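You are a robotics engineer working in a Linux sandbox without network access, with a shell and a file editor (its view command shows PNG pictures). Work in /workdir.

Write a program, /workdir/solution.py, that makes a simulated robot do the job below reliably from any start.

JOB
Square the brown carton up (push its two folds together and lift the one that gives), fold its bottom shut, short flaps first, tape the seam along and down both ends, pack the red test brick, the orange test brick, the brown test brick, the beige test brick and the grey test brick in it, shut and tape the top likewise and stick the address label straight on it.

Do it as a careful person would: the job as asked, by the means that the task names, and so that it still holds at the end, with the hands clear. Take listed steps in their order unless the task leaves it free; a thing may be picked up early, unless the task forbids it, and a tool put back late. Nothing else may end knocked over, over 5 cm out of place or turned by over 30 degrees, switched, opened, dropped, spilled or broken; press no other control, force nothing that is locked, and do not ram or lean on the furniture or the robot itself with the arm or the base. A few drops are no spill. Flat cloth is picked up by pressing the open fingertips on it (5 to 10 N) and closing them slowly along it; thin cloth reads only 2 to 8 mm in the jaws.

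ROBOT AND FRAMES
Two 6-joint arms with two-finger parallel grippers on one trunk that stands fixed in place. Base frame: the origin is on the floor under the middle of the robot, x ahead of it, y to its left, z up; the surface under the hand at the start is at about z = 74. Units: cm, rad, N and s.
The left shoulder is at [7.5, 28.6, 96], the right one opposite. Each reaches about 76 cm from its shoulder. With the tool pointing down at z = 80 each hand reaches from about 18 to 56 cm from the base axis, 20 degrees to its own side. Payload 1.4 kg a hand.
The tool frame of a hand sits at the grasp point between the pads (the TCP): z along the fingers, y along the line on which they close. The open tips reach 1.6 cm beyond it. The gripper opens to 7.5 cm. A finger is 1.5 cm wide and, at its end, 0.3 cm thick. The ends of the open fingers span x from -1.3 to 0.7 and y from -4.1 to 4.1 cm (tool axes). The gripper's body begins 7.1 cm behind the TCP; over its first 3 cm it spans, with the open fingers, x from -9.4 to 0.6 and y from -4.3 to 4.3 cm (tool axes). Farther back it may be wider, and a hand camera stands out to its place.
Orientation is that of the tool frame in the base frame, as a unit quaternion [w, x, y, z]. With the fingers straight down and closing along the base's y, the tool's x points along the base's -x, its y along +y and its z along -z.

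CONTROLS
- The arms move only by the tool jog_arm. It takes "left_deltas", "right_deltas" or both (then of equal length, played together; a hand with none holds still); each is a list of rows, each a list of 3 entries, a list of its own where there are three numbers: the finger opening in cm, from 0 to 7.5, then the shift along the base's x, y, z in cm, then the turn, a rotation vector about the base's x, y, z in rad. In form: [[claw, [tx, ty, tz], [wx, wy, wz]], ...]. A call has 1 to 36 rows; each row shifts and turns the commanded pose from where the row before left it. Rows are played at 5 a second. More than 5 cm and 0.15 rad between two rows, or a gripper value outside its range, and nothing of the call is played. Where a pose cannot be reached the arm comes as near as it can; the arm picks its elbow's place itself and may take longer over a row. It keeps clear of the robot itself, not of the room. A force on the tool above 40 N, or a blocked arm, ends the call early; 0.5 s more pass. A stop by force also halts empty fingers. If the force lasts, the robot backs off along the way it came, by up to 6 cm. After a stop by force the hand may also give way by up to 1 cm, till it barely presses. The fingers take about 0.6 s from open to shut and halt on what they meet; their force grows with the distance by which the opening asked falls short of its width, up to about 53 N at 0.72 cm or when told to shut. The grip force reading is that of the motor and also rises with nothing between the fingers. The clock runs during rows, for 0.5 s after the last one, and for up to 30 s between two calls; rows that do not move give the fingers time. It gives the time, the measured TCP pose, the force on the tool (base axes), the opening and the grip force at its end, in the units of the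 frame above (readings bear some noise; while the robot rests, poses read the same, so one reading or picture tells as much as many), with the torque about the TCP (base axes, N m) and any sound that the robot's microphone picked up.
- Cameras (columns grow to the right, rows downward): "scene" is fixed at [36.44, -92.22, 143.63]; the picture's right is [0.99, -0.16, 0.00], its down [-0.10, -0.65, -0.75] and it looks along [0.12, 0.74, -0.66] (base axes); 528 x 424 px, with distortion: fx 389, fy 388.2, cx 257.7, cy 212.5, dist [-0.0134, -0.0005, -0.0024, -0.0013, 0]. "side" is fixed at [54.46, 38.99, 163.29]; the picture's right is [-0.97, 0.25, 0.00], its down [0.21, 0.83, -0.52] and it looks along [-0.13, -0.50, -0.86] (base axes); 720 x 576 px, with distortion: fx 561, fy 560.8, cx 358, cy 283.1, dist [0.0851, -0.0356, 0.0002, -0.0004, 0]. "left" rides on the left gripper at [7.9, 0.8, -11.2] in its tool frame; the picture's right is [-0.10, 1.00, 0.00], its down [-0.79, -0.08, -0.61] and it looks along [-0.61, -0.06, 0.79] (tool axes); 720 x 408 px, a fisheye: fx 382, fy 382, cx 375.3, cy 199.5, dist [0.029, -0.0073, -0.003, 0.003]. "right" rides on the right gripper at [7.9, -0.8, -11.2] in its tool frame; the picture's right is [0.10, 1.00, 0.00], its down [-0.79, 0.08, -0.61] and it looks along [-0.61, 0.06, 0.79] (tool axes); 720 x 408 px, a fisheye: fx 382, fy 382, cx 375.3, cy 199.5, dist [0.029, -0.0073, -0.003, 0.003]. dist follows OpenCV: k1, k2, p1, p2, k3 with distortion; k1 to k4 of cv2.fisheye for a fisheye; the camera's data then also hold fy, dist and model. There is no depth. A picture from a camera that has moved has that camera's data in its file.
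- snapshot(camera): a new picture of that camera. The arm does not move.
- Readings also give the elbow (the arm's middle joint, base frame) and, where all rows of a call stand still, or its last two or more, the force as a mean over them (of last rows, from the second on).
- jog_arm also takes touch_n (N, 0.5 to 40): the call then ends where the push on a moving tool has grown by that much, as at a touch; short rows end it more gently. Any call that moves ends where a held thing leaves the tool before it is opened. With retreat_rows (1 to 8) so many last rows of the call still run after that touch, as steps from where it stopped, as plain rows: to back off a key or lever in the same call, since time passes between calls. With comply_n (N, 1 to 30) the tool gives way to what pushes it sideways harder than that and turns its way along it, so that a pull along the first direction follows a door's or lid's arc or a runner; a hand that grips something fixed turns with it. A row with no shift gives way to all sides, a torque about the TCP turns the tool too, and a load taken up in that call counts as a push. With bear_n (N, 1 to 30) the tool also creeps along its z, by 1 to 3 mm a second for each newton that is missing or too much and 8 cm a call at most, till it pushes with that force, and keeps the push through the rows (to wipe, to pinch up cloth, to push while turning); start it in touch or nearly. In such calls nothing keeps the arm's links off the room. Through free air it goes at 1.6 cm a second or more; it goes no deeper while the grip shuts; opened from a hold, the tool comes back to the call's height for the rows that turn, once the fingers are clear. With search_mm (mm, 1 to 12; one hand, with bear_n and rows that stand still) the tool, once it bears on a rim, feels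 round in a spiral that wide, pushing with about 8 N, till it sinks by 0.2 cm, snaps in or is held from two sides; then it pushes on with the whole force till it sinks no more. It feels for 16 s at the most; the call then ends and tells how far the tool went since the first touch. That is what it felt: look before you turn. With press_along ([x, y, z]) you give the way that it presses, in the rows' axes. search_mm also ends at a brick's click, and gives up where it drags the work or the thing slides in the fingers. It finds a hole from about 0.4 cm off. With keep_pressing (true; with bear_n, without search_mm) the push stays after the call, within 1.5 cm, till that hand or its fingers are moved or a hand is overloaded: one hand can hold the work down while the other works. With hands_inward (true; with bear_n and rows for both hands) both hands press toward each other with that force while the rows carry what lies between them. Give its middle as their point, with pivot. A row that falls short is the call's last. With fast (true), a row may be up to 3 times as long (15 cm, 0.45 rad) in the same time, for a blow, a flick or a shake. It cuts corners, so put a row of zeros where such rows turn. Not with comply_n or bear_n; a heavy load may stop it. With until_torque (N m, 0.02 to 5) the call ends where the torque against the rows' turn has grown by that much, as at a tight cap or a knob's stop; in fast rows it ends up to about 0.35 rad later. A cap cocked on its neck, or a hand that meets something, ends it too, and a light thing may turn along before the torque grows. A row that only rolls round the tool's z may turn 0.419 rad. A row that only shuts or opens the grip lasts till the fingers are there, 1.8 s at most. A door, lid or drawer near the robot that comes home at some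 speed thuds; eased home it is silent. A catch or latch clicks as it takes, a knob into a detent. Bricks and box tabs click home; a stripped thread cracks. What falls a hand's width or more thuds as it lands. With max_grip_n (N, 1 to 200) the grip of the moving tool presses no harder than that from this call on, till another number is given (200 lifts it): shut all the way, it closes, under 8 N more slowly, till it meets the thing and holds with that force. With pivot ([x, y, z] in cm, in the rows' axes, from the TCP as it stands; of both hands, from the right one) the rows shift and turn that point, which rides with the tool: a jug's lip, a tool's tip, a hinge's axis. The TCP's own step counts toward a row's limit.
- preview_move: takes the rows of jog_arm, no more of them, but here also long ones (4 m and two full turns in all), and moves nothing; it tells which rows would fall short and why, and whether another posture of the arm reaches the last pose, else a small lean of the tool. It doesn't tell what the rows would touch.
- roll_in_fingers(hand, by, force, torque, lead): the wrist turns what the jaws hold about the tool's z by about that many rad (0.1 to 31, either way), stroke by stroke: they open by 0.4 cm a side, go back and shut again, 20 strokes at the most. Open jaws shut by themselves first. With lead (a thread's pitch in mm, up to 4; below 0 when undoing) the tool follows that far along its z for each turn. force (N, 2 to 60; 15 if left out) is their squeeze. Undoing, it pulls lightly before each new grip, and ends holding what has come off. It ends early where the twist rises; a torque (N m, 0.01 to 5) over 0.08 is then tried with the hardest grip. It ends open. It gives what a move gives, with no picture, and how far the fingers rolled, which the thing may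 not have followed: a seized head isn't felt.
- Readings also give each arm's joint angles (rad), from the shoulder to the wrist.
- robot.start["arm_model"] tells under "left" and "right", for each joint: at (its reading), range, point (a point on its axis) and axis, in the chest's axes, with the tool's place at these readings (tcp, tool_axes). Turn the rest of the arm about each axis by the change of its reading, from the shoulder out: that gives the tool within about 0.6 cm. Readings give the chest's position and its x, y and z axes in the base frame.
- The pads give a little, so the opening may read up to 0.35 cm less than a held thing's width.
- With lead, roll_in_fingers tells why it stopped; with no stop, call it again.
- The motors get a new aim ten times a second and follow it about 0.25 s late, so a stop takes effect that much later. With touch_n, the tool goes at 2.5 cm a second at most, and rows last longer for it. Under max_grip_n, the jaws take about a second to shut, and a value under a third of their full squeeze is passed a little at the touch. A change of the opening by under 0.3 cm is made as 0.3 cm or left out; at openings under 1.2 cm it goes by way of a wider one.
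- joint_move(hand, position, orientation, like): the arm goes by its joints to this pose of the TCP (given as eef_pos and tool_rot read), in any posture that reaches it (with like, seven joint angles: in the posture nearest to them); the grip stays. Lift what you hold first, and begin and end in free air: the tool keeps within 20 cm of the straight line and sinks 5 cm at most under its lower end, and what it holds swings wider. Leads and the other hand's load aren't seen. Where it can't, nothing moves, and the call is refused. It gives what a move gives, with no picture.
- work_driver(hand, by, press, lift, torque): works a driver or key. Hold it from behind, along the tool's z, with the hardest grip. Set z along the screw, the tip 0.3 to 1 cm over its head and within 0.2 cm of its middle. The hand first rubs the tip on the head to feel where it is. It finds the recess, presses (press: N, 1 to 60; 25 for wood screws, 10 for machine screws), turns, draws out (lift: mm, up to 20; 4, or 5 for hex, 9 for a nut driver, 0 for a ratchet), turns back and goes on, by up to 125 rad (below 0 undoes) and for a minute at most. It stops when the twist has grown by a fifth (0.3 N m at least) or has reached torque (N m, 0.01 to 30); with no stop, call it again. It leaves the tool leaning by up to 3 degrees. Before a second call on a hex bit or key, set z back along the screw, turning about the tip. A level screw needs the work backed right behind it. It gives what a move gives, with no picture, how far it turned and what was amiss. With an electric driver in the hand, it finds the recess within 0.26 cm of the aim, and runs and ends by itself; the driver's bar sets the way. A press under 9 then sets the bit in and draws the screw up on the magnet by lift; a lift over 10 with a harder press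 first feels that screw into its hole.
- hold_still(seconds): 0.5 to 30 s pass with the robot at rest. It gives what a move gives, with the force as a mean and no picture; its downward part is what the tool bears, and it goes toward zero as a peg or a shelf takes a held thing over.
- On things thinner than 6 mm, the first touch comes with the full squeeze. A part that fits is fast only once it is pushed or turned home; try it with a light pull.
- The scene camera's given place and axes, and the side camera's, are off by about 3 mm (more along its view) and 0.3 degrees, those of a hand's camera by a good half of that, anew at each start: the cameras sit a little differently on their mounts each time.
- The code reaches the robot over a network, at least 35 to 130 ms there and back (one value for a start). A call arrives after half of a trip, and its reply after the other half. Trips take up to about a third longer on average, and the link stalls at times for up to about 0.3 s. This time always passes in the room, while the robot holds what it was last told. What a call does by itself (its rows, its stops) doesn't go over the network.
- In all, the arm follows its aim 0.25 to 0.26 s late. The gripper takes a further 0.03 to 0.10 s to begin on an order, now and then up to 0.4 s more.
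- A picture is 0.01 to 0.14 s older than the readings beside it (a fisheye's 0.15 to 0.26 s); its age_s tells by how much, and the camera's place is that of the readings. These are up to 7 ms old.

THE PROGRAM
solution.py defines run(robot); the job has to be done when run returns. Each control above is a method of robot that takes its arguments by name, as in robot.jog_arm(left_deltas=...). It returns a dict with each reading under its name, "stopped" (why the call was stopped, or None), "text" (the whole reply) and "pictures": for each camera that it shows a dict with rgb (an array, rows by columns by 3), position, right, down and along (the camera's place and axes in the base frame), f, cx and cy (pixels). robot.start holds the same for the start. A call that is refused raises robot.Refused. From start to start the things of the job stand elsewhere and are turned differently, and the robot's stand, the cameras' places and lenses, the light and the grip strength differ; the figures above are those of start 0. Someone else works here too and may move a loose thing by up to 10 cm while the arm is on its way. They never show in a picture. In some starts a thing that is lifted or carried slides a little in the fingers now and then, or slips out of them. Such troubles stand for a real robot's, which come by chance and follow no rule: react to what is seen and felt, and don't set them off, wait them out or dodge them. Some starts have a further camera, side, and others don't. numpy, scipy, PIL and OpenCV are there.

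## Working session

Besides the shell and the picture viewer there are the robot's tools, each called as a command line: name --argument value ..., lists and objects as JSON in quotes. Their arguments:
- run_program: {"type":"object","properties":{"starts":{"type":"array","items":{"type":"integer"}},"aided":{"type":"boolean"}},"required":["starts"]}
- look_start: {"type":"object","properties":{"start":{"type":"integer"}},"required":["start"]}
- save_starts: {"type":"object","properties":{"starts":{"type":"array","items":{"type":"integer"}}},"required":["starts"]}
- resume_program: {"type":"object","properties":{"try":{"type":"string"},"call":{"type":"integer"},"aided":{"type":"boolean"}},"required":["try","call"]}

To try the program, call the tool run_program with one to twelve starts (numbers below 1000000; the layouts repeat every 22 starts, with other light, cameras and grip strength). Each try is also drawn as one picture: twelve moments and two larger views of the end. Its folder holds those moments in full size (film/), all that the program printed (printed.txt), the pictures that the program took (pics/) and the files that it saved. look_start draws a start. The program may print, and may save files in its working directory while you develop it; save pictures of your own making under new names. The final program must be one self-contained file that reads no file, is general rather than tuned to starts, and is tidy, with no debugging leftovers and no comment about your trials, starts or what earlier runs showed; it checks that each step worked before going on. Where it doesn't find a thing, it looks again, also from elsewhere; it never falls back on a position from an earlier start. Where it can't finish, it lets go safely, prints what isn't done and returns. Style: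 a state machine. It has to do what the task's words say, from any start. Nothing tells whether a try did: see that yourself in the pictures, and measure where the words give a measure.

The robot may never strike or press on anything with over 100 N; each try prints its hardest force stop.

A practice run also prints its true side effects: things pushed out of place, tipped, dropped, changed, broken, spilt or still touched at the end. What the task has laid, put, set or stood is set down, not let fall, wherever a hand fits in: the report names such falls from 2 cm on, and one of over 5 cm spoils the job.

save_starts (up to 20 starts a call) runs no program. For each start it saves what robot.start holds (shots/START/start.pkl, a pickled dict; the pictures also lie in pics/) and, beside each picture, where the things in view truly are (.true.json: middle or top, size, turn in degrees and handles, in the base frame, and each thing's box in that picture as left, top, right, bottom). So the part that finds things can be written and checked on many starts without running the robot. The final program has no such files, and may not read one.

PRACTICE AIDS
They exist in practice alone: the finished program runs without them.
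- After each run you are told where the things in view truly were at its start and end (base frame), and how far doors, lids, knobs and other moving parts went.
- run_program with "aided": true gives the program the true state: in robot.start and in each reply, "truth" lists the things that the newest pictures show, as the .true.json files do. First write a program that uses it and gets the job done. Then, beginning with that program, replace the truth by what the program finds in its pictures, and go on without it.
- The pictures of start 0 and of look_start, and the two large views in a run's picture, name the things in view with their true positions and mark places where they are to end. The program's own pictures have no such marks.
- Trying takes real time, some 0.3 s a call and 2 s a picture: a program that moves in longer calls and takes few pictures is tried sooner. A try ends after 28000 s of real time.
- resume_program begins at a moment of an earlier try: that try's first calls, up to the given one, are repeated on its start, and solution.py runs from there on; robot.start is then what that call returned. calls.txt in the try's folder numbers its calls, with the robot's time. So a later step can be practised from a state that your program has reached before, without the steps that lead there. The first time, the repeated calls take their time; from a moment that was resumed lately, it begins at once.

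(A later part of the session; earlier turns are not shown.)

View /workdir/tmp/s.png

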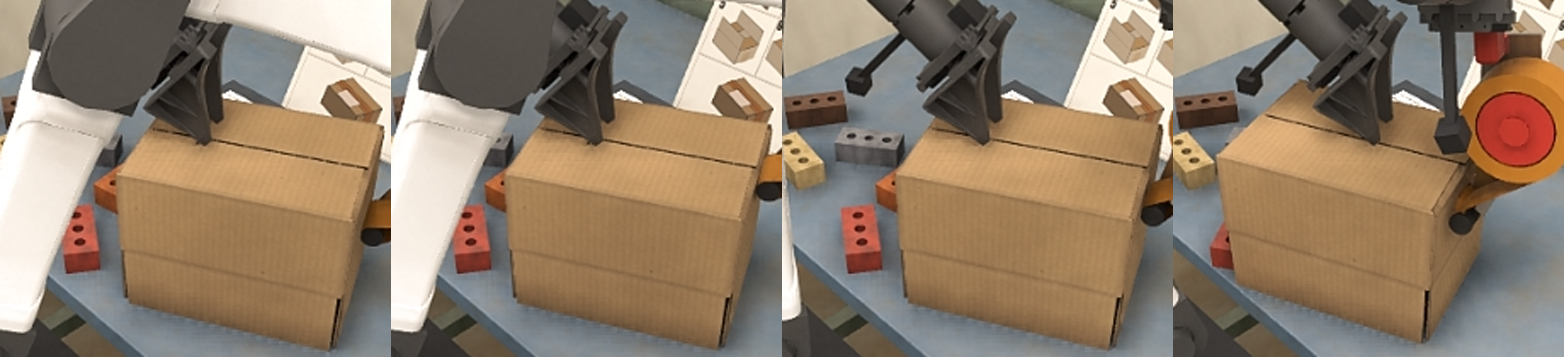

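```bash
cd /workdir && wc -l src/*.py && cat src/i_tape.py && cat src/z_job.py
```

```text
  202 src/a_base.py
  132 src/b_rig.py
   65 src/c_clear.py
  163 src/c_shapes.py
  337 src/d_eyes.py
  150 src/e_job.py
   61 src/f_gun.py
  216 src/g_square.py
  166 src/h_flaps.py
   85 src/i_tape.py
   66 src/z_job.py
 1643 total


TAIL = 5.8  # how far the roller goes down each end wall
END = LENGTH / 2 + ROLLER


def held_gun(hand, grip, numbers):
    """The gun in the hand, shifted and turned there by six numbers."""
    return [(hand * nudge(numbers) * grip.inv() * pose, part) for pose, part in GUN]


class Taping(Folding):
    """Taping the seam from the right end wall to the left one, while the left hand holds the carton."""

    def stage_gun(self):
        """Lays the gun where the grip for taping is within reach."""
        if self.reach(WORK, self.gun.numbers) < 4:
            room = blocks_of(self.carton.parts())
            self.move_gun(next((p for p in PARKING[:2] if clearance(body_points(gun_shape(p)), room) > 9), PARKING[1]))

    def gun_at(self, along, height, slope):
        """The gun with its roller at a point over the seam; slope is the handle's, 90 when upright."""
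        nose = -(turn(X, slope) @ Y)
        return self.box * Pose((0, along, height), np.column_stack([nose, np.cross(-X, nose), -X]))

    def roller(self, along, height, slope, force=(0, 0)):
        """The command with which the roller presses there, along the seam and upward."""
        gun, arm = self.gun_at(along, height, slope), ARMS["right"]
        return arm.lean(arm.lean(gun * self.gun_grip, self.box.R @ vec(0, *force), gun.p), GUN_WEIGHT * Z, gun(BALANCE))

    def roller_place(self):
        return (self.box.inv() * self.rig.pose("right") * self.gun_grip.inv()).p

    def fit_gun(self):
        """Finds how the gun truly sits in the hand."""
        gun = Thing(partial(held_gun, self.rig.pose("right"), self.gun_grip), np.zeros(6), (0.8, 0.4, 0.5, 2, 4, 2))
        self.eyes.fit([gun], self.eyes.shoot("scene", *HANDS), (2.0, 1.5, 1.0, 0.6, 0.4), others=self.carton.parts())
        self.note("gun fit %s %d/%d" % (gun.numbers, gun.matched, gun.seen))
        if gun.sure(30):
            self.gun_grip = self.gun_grip * nudge(gun.numbers).inv()

    def tape(self):
        rig = self.rig

        def roll(*steps, left=None, speed=0.5):
            hands = {"left": [self.bearing(force) for force in left]} if left else {}
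            ran = rig.move(right=[self.roller(*step) for step in steps], **hands, speed=speed, spin=3, rest=2)
            self.note("roll %s -> %s F%s" % (np.round(steps[-1][:3], 1), self.roller_place().round(1), (self.box.R.T @ rig.force("right")).round()), ["scene"])
            self.check_gun()
            if not ran:
                raise Setback("the taping was stopped")

        def on_edge(side, angle, slope, push):
            """The roller on the upper edge at one end; angle is 0 on the top and 90 on the wall."""
            _, *normal = turn(X, -side * angle) @ Z
            return (*(vec(side * LENGTH / 2, 0.17) + ROLLER * vec(*normal)), slope, -push * vec(*normal))

        def hold(height, force=(0, 0, 0)):
            return self.at("left", heading(-130, 27 if self.upright else 17), (6.3, 6, height), force)

        self.take_gun(WORK)
        self.travel("right", self.roller(-END - 5, 2, 95))
        rig.settle(right=self.gun_at(-END - 5, 2, 95) * self.gun_grip)
        self.fit_gun()
        roll((-END - 2, -TAIL, 105), speed=1.5)
        roll((-END, -TAIL, 105), (-END, -TAIL, 105, (4, 0)), left=[(0, 0, -11), (0, -3, -11)])
        roll((-END, 0, 105, (4, 1)))
        roll(on_edge(-1, 60, 100, 4), on_edge(-1, 30, 92, 5), on_edge(-1, 0, 85, 7), left=[(0, -2.5, -11), (0, -1.5, -11), (0, 0, -11)])
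        roll((-3, 1.37, 80, (1, -9)), speed=0.6)
        rig.move(left=[self.at("left", heading(-90, 38), (0, 5, 2)), hold(3)], speed=1.5)
        rig.move(left=[hold(0.6), hold(0.6, (0, 0, -3))], claws={"left": 0}, speed=1)
        self.bear_down(hold(0.6), 9)
        roll((4, 1.37, 60, (1, -9)), (10.5, 1.37, 42, (1, -7)), speed=0.6)
        roll(on_edge(1, 0, 40, 3))
        roll(on_edge(1, 45, 40, 2), (END, -0.8, 40, (-1, 0)))
        roll((END, -0.8, 40, (-4, 0)), left=[(0, 3, -9)])
        roll((END, -TAIL, 40, (-4, -1)), speed=0.4)
        roll((END + 0.3, -TAIL, 40), left=[(0, 0, -3)])
        rig.move(left=[hold(5), self.at("left", heading(-110, 20), (14, 26, 12)), Pose((44, 22, 100), heading(-70, 25))], claws={"left": OPEN})
        for slope in (55, 65, 72):
            roll((END + 0.3, -TAIL, slope), speed=1)
        roll((END + 6, -TAIL, 72), speed=0.7)
        roll((END + 6, 8, 65), speed=2)
        self.note("cut", ["left"])
        self.lay_gun(self.gun.numbers)


class Job(Taping):
    """The state machine. A state that works out leads to the one that it returns, or else to the next in NEXT."""

    NEXT = {"survey": "clear_gun", "clear_gun": "slide_carton", "slide_carton": "open_carton", "open_carton": "square",
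            "square": "stand_up", "stand_up": "stage_gun", "stage_gun": "crease_flaps", "crease_flaps": "short_flaps",
            "short_flaps": "long_flaps",
            "long_flaps": "tape", "tape": "done"}
    MOST_VISITS = 7

    def back_off(self):
        """Takes the load off the hands and draws empty ones back from whatever they are at."""
        rig = self.rig
        for hand in HANDS:
            pose = rig.pose(hand)
            if self.loads[hand] or (rig.aim[hand].gap(pose)[0] < 1.5 and clearance(self.balls(hand, pose), self.surroundings()) > 2):
                continue
            rig.move(**{hand: pose}, speed=1.5, claws={hand: max(rig.claw[hand], 2.5)})
            rig.move(**{hand: (pose * Pose(-4 * Z)).shifted(3 * Z)}, speed=1.5)

    def seek_gun(self):
        """Looks for the gun all over its side of the table, then goes back to the step that needed it."""
        self.travel("right", VIEWS[0][1].shifted(vec(0, -4, 2) + self.tries * vec(4, -3, 1)), OPEN)
        self.rig.wait(0.5)
        found = self.find_gun(self.eyes.shoot(*self.eyes.fixed, "right"), 180)
        if not found:
            raise Setback("the tape gun was not found")
        self.gun = found
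        return self.broken_off

    def seek_carton(self):
        """Finds where the carton is and which way up, and picks the step that goes on from there."""
        for hand in HANDS:
            self.travel(hand, VIEW_CARTON[hand].shifted(vec(-2, 0, 2) * (1 + self.tries)), OPEN)
        self.rig.wait(0.5)
        shots, here = self.eyes.shoot(*self.eyes.errors), self.carton.numbers[:3]
        guesses = [Thing(tube_shape, (*here, angle), (20,), hinges=[3]) for angle in (2, 40, 85)]
        guesses += [standing(False, here, (0, angle, 0, angle)) for angle in (0, 82) if self.visits["stand_up"]]
        found = [thing for thing in guesses if self.eyes.refind(thing, shots, 100, wide=15)]
        if not found:
            raise Setback("the carton was not found")
        self.carton = max(found, key=lambda thing: thing.matched ** 2 / thing.seen)
        if self.carton.shape is not tube_shape:
            return "stage_gun"
        angle = self.carton.numbers[3]
        return "slide_carton" if angle < 8 else "square" if angle < 74 else "stand_up"

    def work(self, state="survey"):
        while state != "done":
            self.visits[state] += 1
            if self.visits[state] > self.MOST_VISITS:
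                return state
            self.note("== %s t%.0f" % (state, self.rig.last["time"]), plain=True)
            self.tries = self.failures[state]
            try:
                state = getattr(self, state)() or self.NEXT[state]
            except Setback as setback:
                print(f"{state}: {setback}")
                self.failures[state] += 1
                if not state.startswith("seek"):
                    self.broken_off = state
                state = setback.state or state
                self.back_off()
            if self.note("next", state=state): return state
        return state
```

```bash
cd /workdir && cat src/h_flaps.py && cat src/b_rig.py
```

```text
CREASE = 45


def on_flap(out, angle, radius, lift=0.0):
    """A point over a flap's outer face and that face's normal, in the carton's frame.

    out is the way that the flap's wall faces; angle is 0 for an open flap and 90 for a shut one."""
    hinge = LONG * out if out[0] else SHORT * out - 0.4 * Z
    fold = turn(np.cross(out, Z), angle)
    return hinge + fold @ (radius * Z + lift * out), fold @ out


class Folding(Squaring):
    """Folding the upper flaps of the standing carton."""

    @property
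    def box(self):
        return rim(self.upright, self.carton.numbers)

    def at(self, hand, R, point, force=(0, 0, 0)):
        """The command that holds the fingertips at a point of the carton, pushing with a force."""
        return ARMS[hand].lean(self.box * tip(R, point), self.box.R @ vec(*force))

    def bearing(self, force):
        """The command with which the left hand bears on the carton with a force, or as much of it as the soft arm allows."""
        force = self.box.R @ vec(*force)
        reach = self.rest.gap(ARMS["left"].lean(self.rest, force))[0]
        return ARMS["left"].lean(self.rest, force * min(1.0, 8.4 / max(reach, 1e-6)))

    def bear_down(self, pose, push):
        """Presses the left fingertips down at a pose, from the height at which they are read to be."""
        self.rest = pose.shifted((self.rig.pose("left")(TIP) - pose(TIP)) * Z)
        return self.rig.move(left=self.bearing((0, 0, -push)), speed=1, rest=2)

    def ready(self, claws, **poses):
        """Takes the hands to their poses by the standing carton, poses(), and makes sure that it has not been moved."""
        before = self.box
        for hand, pose in poses.items():
            self.travel(hand, pose, claws[hand])
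        self.rig.settle(**poses)
        if not self.look(self.carton, "scene", *poses, count=60):
            raise Setback("the carton was not where it had been", "seek_carton")
        distance, angle = before.gap(self.box)
        if distance > 2 or angle > 7:
            raise Setback("the carton has been moved", "seek_carton")

    def poke(self, hand, side, angle, push=0.0, lift=0.5):
        """The closed fingertips on the short flap at the left (side 1) or the right (side -1)."""
        point, normal = on_flap(side * Y, angle, 6.5, lift)
        if hand == "left":
            R = heading(-88, 24, -X)
        elif side < 0:
            R = plumb(np.interp(angle, [0, 90, 148], [32, 18, 10]), np.interp(angle, [0, 90, 148], [5, -16, -20]))
        else:
            R = plumb(np.interp(angle, [40, 90, 148], [25, 18, 10]), np.interp(angle, [40, 90, 148], [-18, -5, 8]))
        return self.at(hand, R, point, -push * normal)

    def by_right_flap(self, angle, radius=5.0, down=0.0):
        """The right hand with the right short flap between its fingers."""
        R = turn(-X, angle) @ turn(Y, -25) @ frame(-Z, -X)
        pose = self.at("right", R, on_flap(-Y, angle, radius)[0], (0, 0, -down))
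        return pose.turned(turn(Z, self.carton.numbers[3] - 90), self.box(-SHORT * Y))

    def crease_flaps(self):
        """The open tube shears away from a push. So the right hand pinches its short flap, slides the carton to the work
        place and bends that flap in, which wedges the walls square; then the left hand bends the other one as far."""
        rig = self.rig
        self.ready({"left": OPEN, "right": 5}, left=VIEW_CARTON["left"], right=self.by_right_flap(min(self.carton.numbers[7], CREASE), 11))
        _, at_left, _, at_right = np.minimum(self.carton.numbers[4:], CREASE)
        rig.move(right=[self.by_right_flap(at_right, radius) for radius in (10, 5)], speed=1.2)
        rig.grip("right", 0)
        self.note("pinched %.2f" % rig.width("right"))
        if rig.width("right") < 0.12:
            raise Setback("the short flap is not in the fingers", "seek_carton")
        self.carton.numbers[:4] = *self.work_place(), 90
        rig.move(right=self.by_right_flap(at_right, down=0.3), speed=1, spin=3)
        rig.move(right=[self.by_right_flap(angle, down=1.5) for angle in np.linspace(at_right, CREASE + 3, 5)], speed=1, spin=4, rest=2)
        self.note("rolled")
        self.travel("left", self.poke("left", 1, at_left, lift=4.5), 0)
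        rig.move(left=[self.poke("left", 1, angle, 3.5) for angle in np.linspace(at_left, CREASE, 4)], speed=1, rest=4)
        self.note("creased")
        rig.move(left=self.poke("left", 1, 24, lift=4), right=[self.by_right_flap(angle, down=0.5) for angle in (34, 24)], speed=1.2, spin=4)
        rig.grip("right", 4)
        rig.move(right=self.by_right_flap(24, 11), speed=2)
        self.carton.numbers[[5, 7]] = 24

    def short_flaps(self):
        """Folds both short flaps in together, then each in turn far past shut, so that they stay down."""
        rig, deepest = self.rig, 132 if self.upright else 147
        _, at_left, _, at_right = np.minimum(self.carton.numbers[4:], 40)
        self.ready({"left": 0, "right": 0}, right=self.poke("right", -1, at_right, lift=4), left=self.poke("left", 1, at_left, lift=4))
        sweep = [(a, f) for a, f in ((-10, 0), (0, 0), (15, 3), (30, 4), (50, 4), (70, 4), (88, 3)) if a > min(at_left, at_right) - 8]
        rig.move(left=[self.poke("left", 1, a, f) for a, f in sweep], right=[self.poke("right", -1, a, f) for a, f in sweep], speed=1)
        self.note("both")
        rig.move(right=[self.poke("right", -1, a, 4) for a in (110, 125, deepest)], speed=1)
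        rig.wait(8)
        self.note("right over")
        rig.move(right=[self.poke("right", -1, a) for a in (120, 90, 65)], left=[self.poke("left", 1, a) for a in (70, 45, 25)], speed=1.5)
        back = self.at("left", heading(-88, 14, -X), (0, LENGTH / 2 + 0.5, -3))
        rig.move(left=[self.poke("left", 1, 0, lift=4), back.shifted(2 * self.box.R[:, 1]), back])
        rig.move(right=[self.poke("right", 1, 40, lift=5), self.poke("right", 1, 40)])
        rig.move(right=[self.poke("right", 1, a, 4) for a in (65, 90, 110, 125, deepest)], speed=1)
        rig.wait(8)
        self.note("left over")
        rig.move(right=[self.poke("right", 1, a) for a in (120, 90, 65)], speed=1.5)
        rig.move(right=rig.aim["right"].shifted(9 * Z), left=back.shifted(6 * self.box.R[:, 1] + 5 * Z))
        self.carton.numbers[[5, 7]] = self.carton.expected[[5, 7]] = 82
        self.inspect()
        if self.carton.numbers[[5, 7]].min() < 70:
            raise Setback("the short flaps do not stay down")

    def on_near(self, across, height, dip, force=(0, 0, 0)):
        return self.at("right", heading(12, dip), (across, -3, height), force)

    def on_far(self, angle, roll, opening=0.0, radius=7.0, force=(0, 0, 0), along=8.0, dip=20):
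        """The left hand with its far finger on the far flap, rolled with it by so much."""
        rolled = turn(-Y, roll)
        point = on_flap(X, angle, radius, 0.17)[0] + along * Y - rolled @ X * max(opening, 0.35) / 2
        return self.at("left", rolled @ heading(-90, dip), point, force)

    def long_flaps(self):
        """The left hand pinches the far flap, the right pushes the near one down, and the left folds its own and holds both."""
        rig, far = self.rig, min(self.carton.numbers[4], 55)
        self.ready({"left": OPEN, "right": 0}, right=self.on_near(-13, 8, 45), left=self.on_far(far, far, along=16))
        rig.move(left=self.on_far(far, far), right=self.on_near(-12, 7.3, 45), speed=1.5)
        rig.move(left=self.on_far(far, far, force=(0, 0, -1)), claws={"left": 0}, rest=3)
        self.note("pinched %.2f" % rig.width("left"))
        if rig.width("left") < 0.12:
            raise Setback("the far flap is not in the fingers", "seek_carton")
        upright = far if far > 25 else 0
        rig.move(left=self.on_far(upright, upright, force=(0, 0, -1)), speed=1, rest=2)
        held = rig.pose("left").inv() * self.box

        def follow():
            pinch = (self.box * held.inv())(TIP)
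            box = self.box.turned(turn(Z, wrap(yaw_of(rig.pose("left") * held) - yaw_of(self.box))), pinch)
            self.carton.numbers[:3] = *(box.p + rig.pose("left")(TIP) - pinch)[:2], yaw_of(box)
            self.note("follow %s" % self.carton.numbers[:3].round(1))

        def push(*steps):
            firm = upright == 0
            rig.move(right=[self.on_near(across, height, dip, (ahead * firm, 0, -down)) for across, height, dip, ahead, down in steps],
                     left=[self.on_far(upright, upright, force=(-ahead * firm, 0, -1)) for *_, ahead, _ in steps], speed=1, rest=2)

        push((-9, 7.3, 45, 2, 0), (-5.5, 6.5, 45, 6, 2), (-3, 4, 50, 4, 5))
        follow()
        push((-3, 0.3, 55, 0, 8))
        follow()
        rig.move(left=[self.on_far(a, a + 6, force=(0, 0, -1)) for a in (20, 40, 60, 72) if a > upright], speed=1, spin=5, rest=15)
        self.note("far 72")
        rig.move(left=[self.on_far(a, a, force=(0, 0, -1)) for a in (58, 45)], speed=1, spin=5)
        rig.play({"left": [(self.on_far(45, roll, w, 7.5, (-1, 0, -1)), w) for roll, w in zip(np.linspace(45, 0, 10), np.linspace(1.5, 6, 10))]})
        self.note("opened")
        for angle, dip, force, w in ((45, 24, 0, 6), (60, 30, 4, 5), (75, 36, 5, 4), (90, 42, 6, 4)):
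            normal = on_flap(X, angle, 0)[1]
            rig.move(left=self.on_far(angle, 0, w, 7, -force * normal, 6, dip).shifted(0.6 * Z), claws={"left": w}, speed=1)
        for _ in range(2):
            self.bear_down(self.box * tip(heading(-90, 42), (0, 6, 0)), 11)
        self.note("pressed")
        rig.move(right=[self.on_near(-5, 6, 50), self.on_near(-10, 10, 50).shifted(-8 * Y)])
        self.carton.numbers[3:] = self.carton.expected[3:] = 90
        self.travel("right", VIEW_CARTON["right"], OPEN)
        if not self.look(self.carton, "scene", *HANDS, count=60) or self.carton.numbers[[4, 6]].min() < 80:
            raise Setback("the long flaps are not shut", "seek_carton")


class Rig:
    """Both arms: keeps track of the poses aimed at and plays paths as rows, with the joints' friction made up for."""

    FRICTION = vec(0.27, 0.9, 0.35, 0.57, 0.47, 0.42)  # degrees by which each joint trails its command
    SAG = vec(0, 0.15, -0.8, 0, 0, 0)

    def __init__(self, robot):
        self.robot = robot
        self.last = robot.start
        self.aim = {h: self.pose(h) for h in HANDS}
        self.sent = {h: self.reading(h) for h in HANDS}
        self.drag = {h: np.zeros(6) for h in HANDS}
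        self.claw = {h: OPEN for h in HANDS}

    def reading(self, hand):
        w, x, y, z = self.last[hand + "_tool_rot"]
        return Pose(self.last[hand + "_eef_pos"], Rotation.from_quat([x, y, z, w]).as_matrix())

    def joints(self, hand):
        return np.degrees(np.delete(self.last[hand + "_joint angles"], 2))

    def pose(self, hand):
        return ARMS[hand].chain(self.joints(hand) + ARMS[hand].offsets)[0]

    def calibrate(self, hand, error):
        arm = ARMS[hand]
        motors = arm.solve(self.aim[hand])[0] - arm.offsets
        arm.calibrate(error)
        self.aim[hand] = arm.chain(motors + arm.offsets)[0]

    def force(self, hand):
        return np.array(self.last.get(hand + "_mean force", self.last[hand + "_wrist_force"]))

    def width(self, hand):
        return self.last[hand + "_grip_width"]

    def commands(self, hand, poses):
        """What to command for these poses: each joint leads by its friction, in the way that it goes."""
        arm, out = ARMS[hand], []
        low, high = (arm.LIMITS + arm.RESERVE / 2).T
        before = arm.solve(self.aim[hand])[0]
        for pose in poses:
            q = arm.solve(pose)[0]
            self.drag[hand] = np.clip(self.drag[hand] + np.clip(3 * (q - before), -0.7, 0.7), -1, 1)
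            motors = q - arm.offsets + self.drag[hand] * self.FRICTION + self.SAG
            out.append(NOMINAL[hand].chain(np.clip(motors, low, high))[0])
            before = q
        return out

    def even(self, paths):
        """The same paths with every step that is too long for a row split up."""
        out, before = {h: [] for h in paths}, dict(self.aim)
        for step in zip(*paths.values()):
            gaps = [before[h].gap(pose) for h, (pose, _) in zip(paths, step)]
            n = max(1, *(math.ceil(max(d / 3.6, a / 6.5)) for d, a in gaps))
            for h, (pose, claw) in zip(paths, step):
                out[h] += [(before[h].towards(pose, (i + 1) / n), claw) for i in range(n)]
                before[h] = pose
        return out

    def play(self, paths, **options):
        """Plays, for each hand named, a list of (pose, opening), one a row. Tells whether all rows ran."""
        paths = {h: [(ARMS[h].nearest(pose), claw) for pose, claw in path] for h, path in paths.items()}
        count = max(len(path) for path in paths.values())
        paths = self.even({h: list(path) + [path[-1]] * (count - len(path)) for h, path in paths.items()})
        count = max(len(path) for path in paths.values())
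        calls = -(-count // 36)
        size = -(-count // calls)
        for first in range(0, count, size):
            parts = {h: path[first:first + size] for h, path in paths.items()}
            sent = {h: self.commands(h, [pose for pose, _ in part]) for h, part in parts.items()}
            rows = {h + "_deltas": [[float(claw), (b.p - a.p).tolist(), rotvec(b.R @ a.R.T).tolist()]
                                    for a, b, (_, claw) in zip([self.sent[h]] + sent[h], sent[h], part)]
                    for h, part in parts.items()}
            self.last = self.robot.jog_arm(**rows, **options)
            short = re.search(r"out of reach.*?row (\d+)", self.last["text"])
            row = int(short[1]) - 1 if short else -1
            for hand, part in parts.items():
                self.aim[hand], self.sent[hand], self.claw[hand] = part[row][0], sent[hand][row], part[row][1]
                if self.last["stopped"]:
                    self.aim[hand], self.sent[hand] = self.pose(hand), self.reading(hand)
            if self.last["stopped"] or short:
                return False
        return True

    def move(self, speed=3.0, spin=6.0, rest=1, claws=None, options=None, **goals):
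        """Takes the hands named through their poses in straight lines, in step with each other."""
        goals = {h: [g] if isinstance(g, Pose) else list(g) for h, g in goals.items()}
        claws = {**self.claw, **(claws or {})}
        paths = {h: [] for h in goals}
        here = dict(self.aim)
        for k in range(max(len(g) for g in goals.values())):
            there = {h: g[min(k, len(g) - 1)] for h, g in goals.items()}
            gaps = [here[h].gap(there[h]) for h in goals]
            n = max(1, *(math.ceil(max(d / speed, a / spin) - 1e-6) for d, a in gaps))
            for h in goals:
                paths[h] += [(here[h].towards(there[h], (i + 1) / n), claws[h]) for i in range(n)]
            here = there
        return self.play({h: path + [path[-1]] * rest for h, path in paths.items()}, **(options or {}))

    def grip(self, hand, claw, rows=3, **options):
        return self.play({hand: [(self.aim[hand], claw)] * rows}, **options)

    def wait(self, seconds):
        self.last = self.robot.hold_still(seconds=seconds)

    def glide(self, claws=None, **goals):
        """Takes the hands named through their poses with every joint turning evenly."""
        claws, paths = {**self.claw, **(claws or {})}, {}
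        for hand, goal in goals.items():
            stops = [self.aim[hand], *([goal] if isinstance(goal, Pose) else goal)]
            poses = [pose for a, b in zip(stops, stops[1:]) for pose in ARMS[hand].swing(a, b)]
            paths[hand] = [(pose, claws[hand]) for pose in poses + poses[-1:]]
        return self.play(paths)

    def settle(self, within=0.35, **expected):
        """In free air, corrects the command till the tools are read where they are expected."""
        expected = {hand: ARMS[hand].nearest(pose) for hand, pose in expected.items()}
        for _ in range(2):
            goals = {}
            for hand, pose in expected.items():
                distance, angle = self.pose(hand).gap(pose)
                if distance > within or angle > 2:
                    goals[hand] = self.aim[hand]
                    self.aim[hand] = self.pose(hand) * pose.inv() * self.aim[hand]
                    self.sent[hand] = self.commands(hand, [self.aim[hand]])[0]
            if not goals:
                break
            self.move(**goals, speed=1.5)
```

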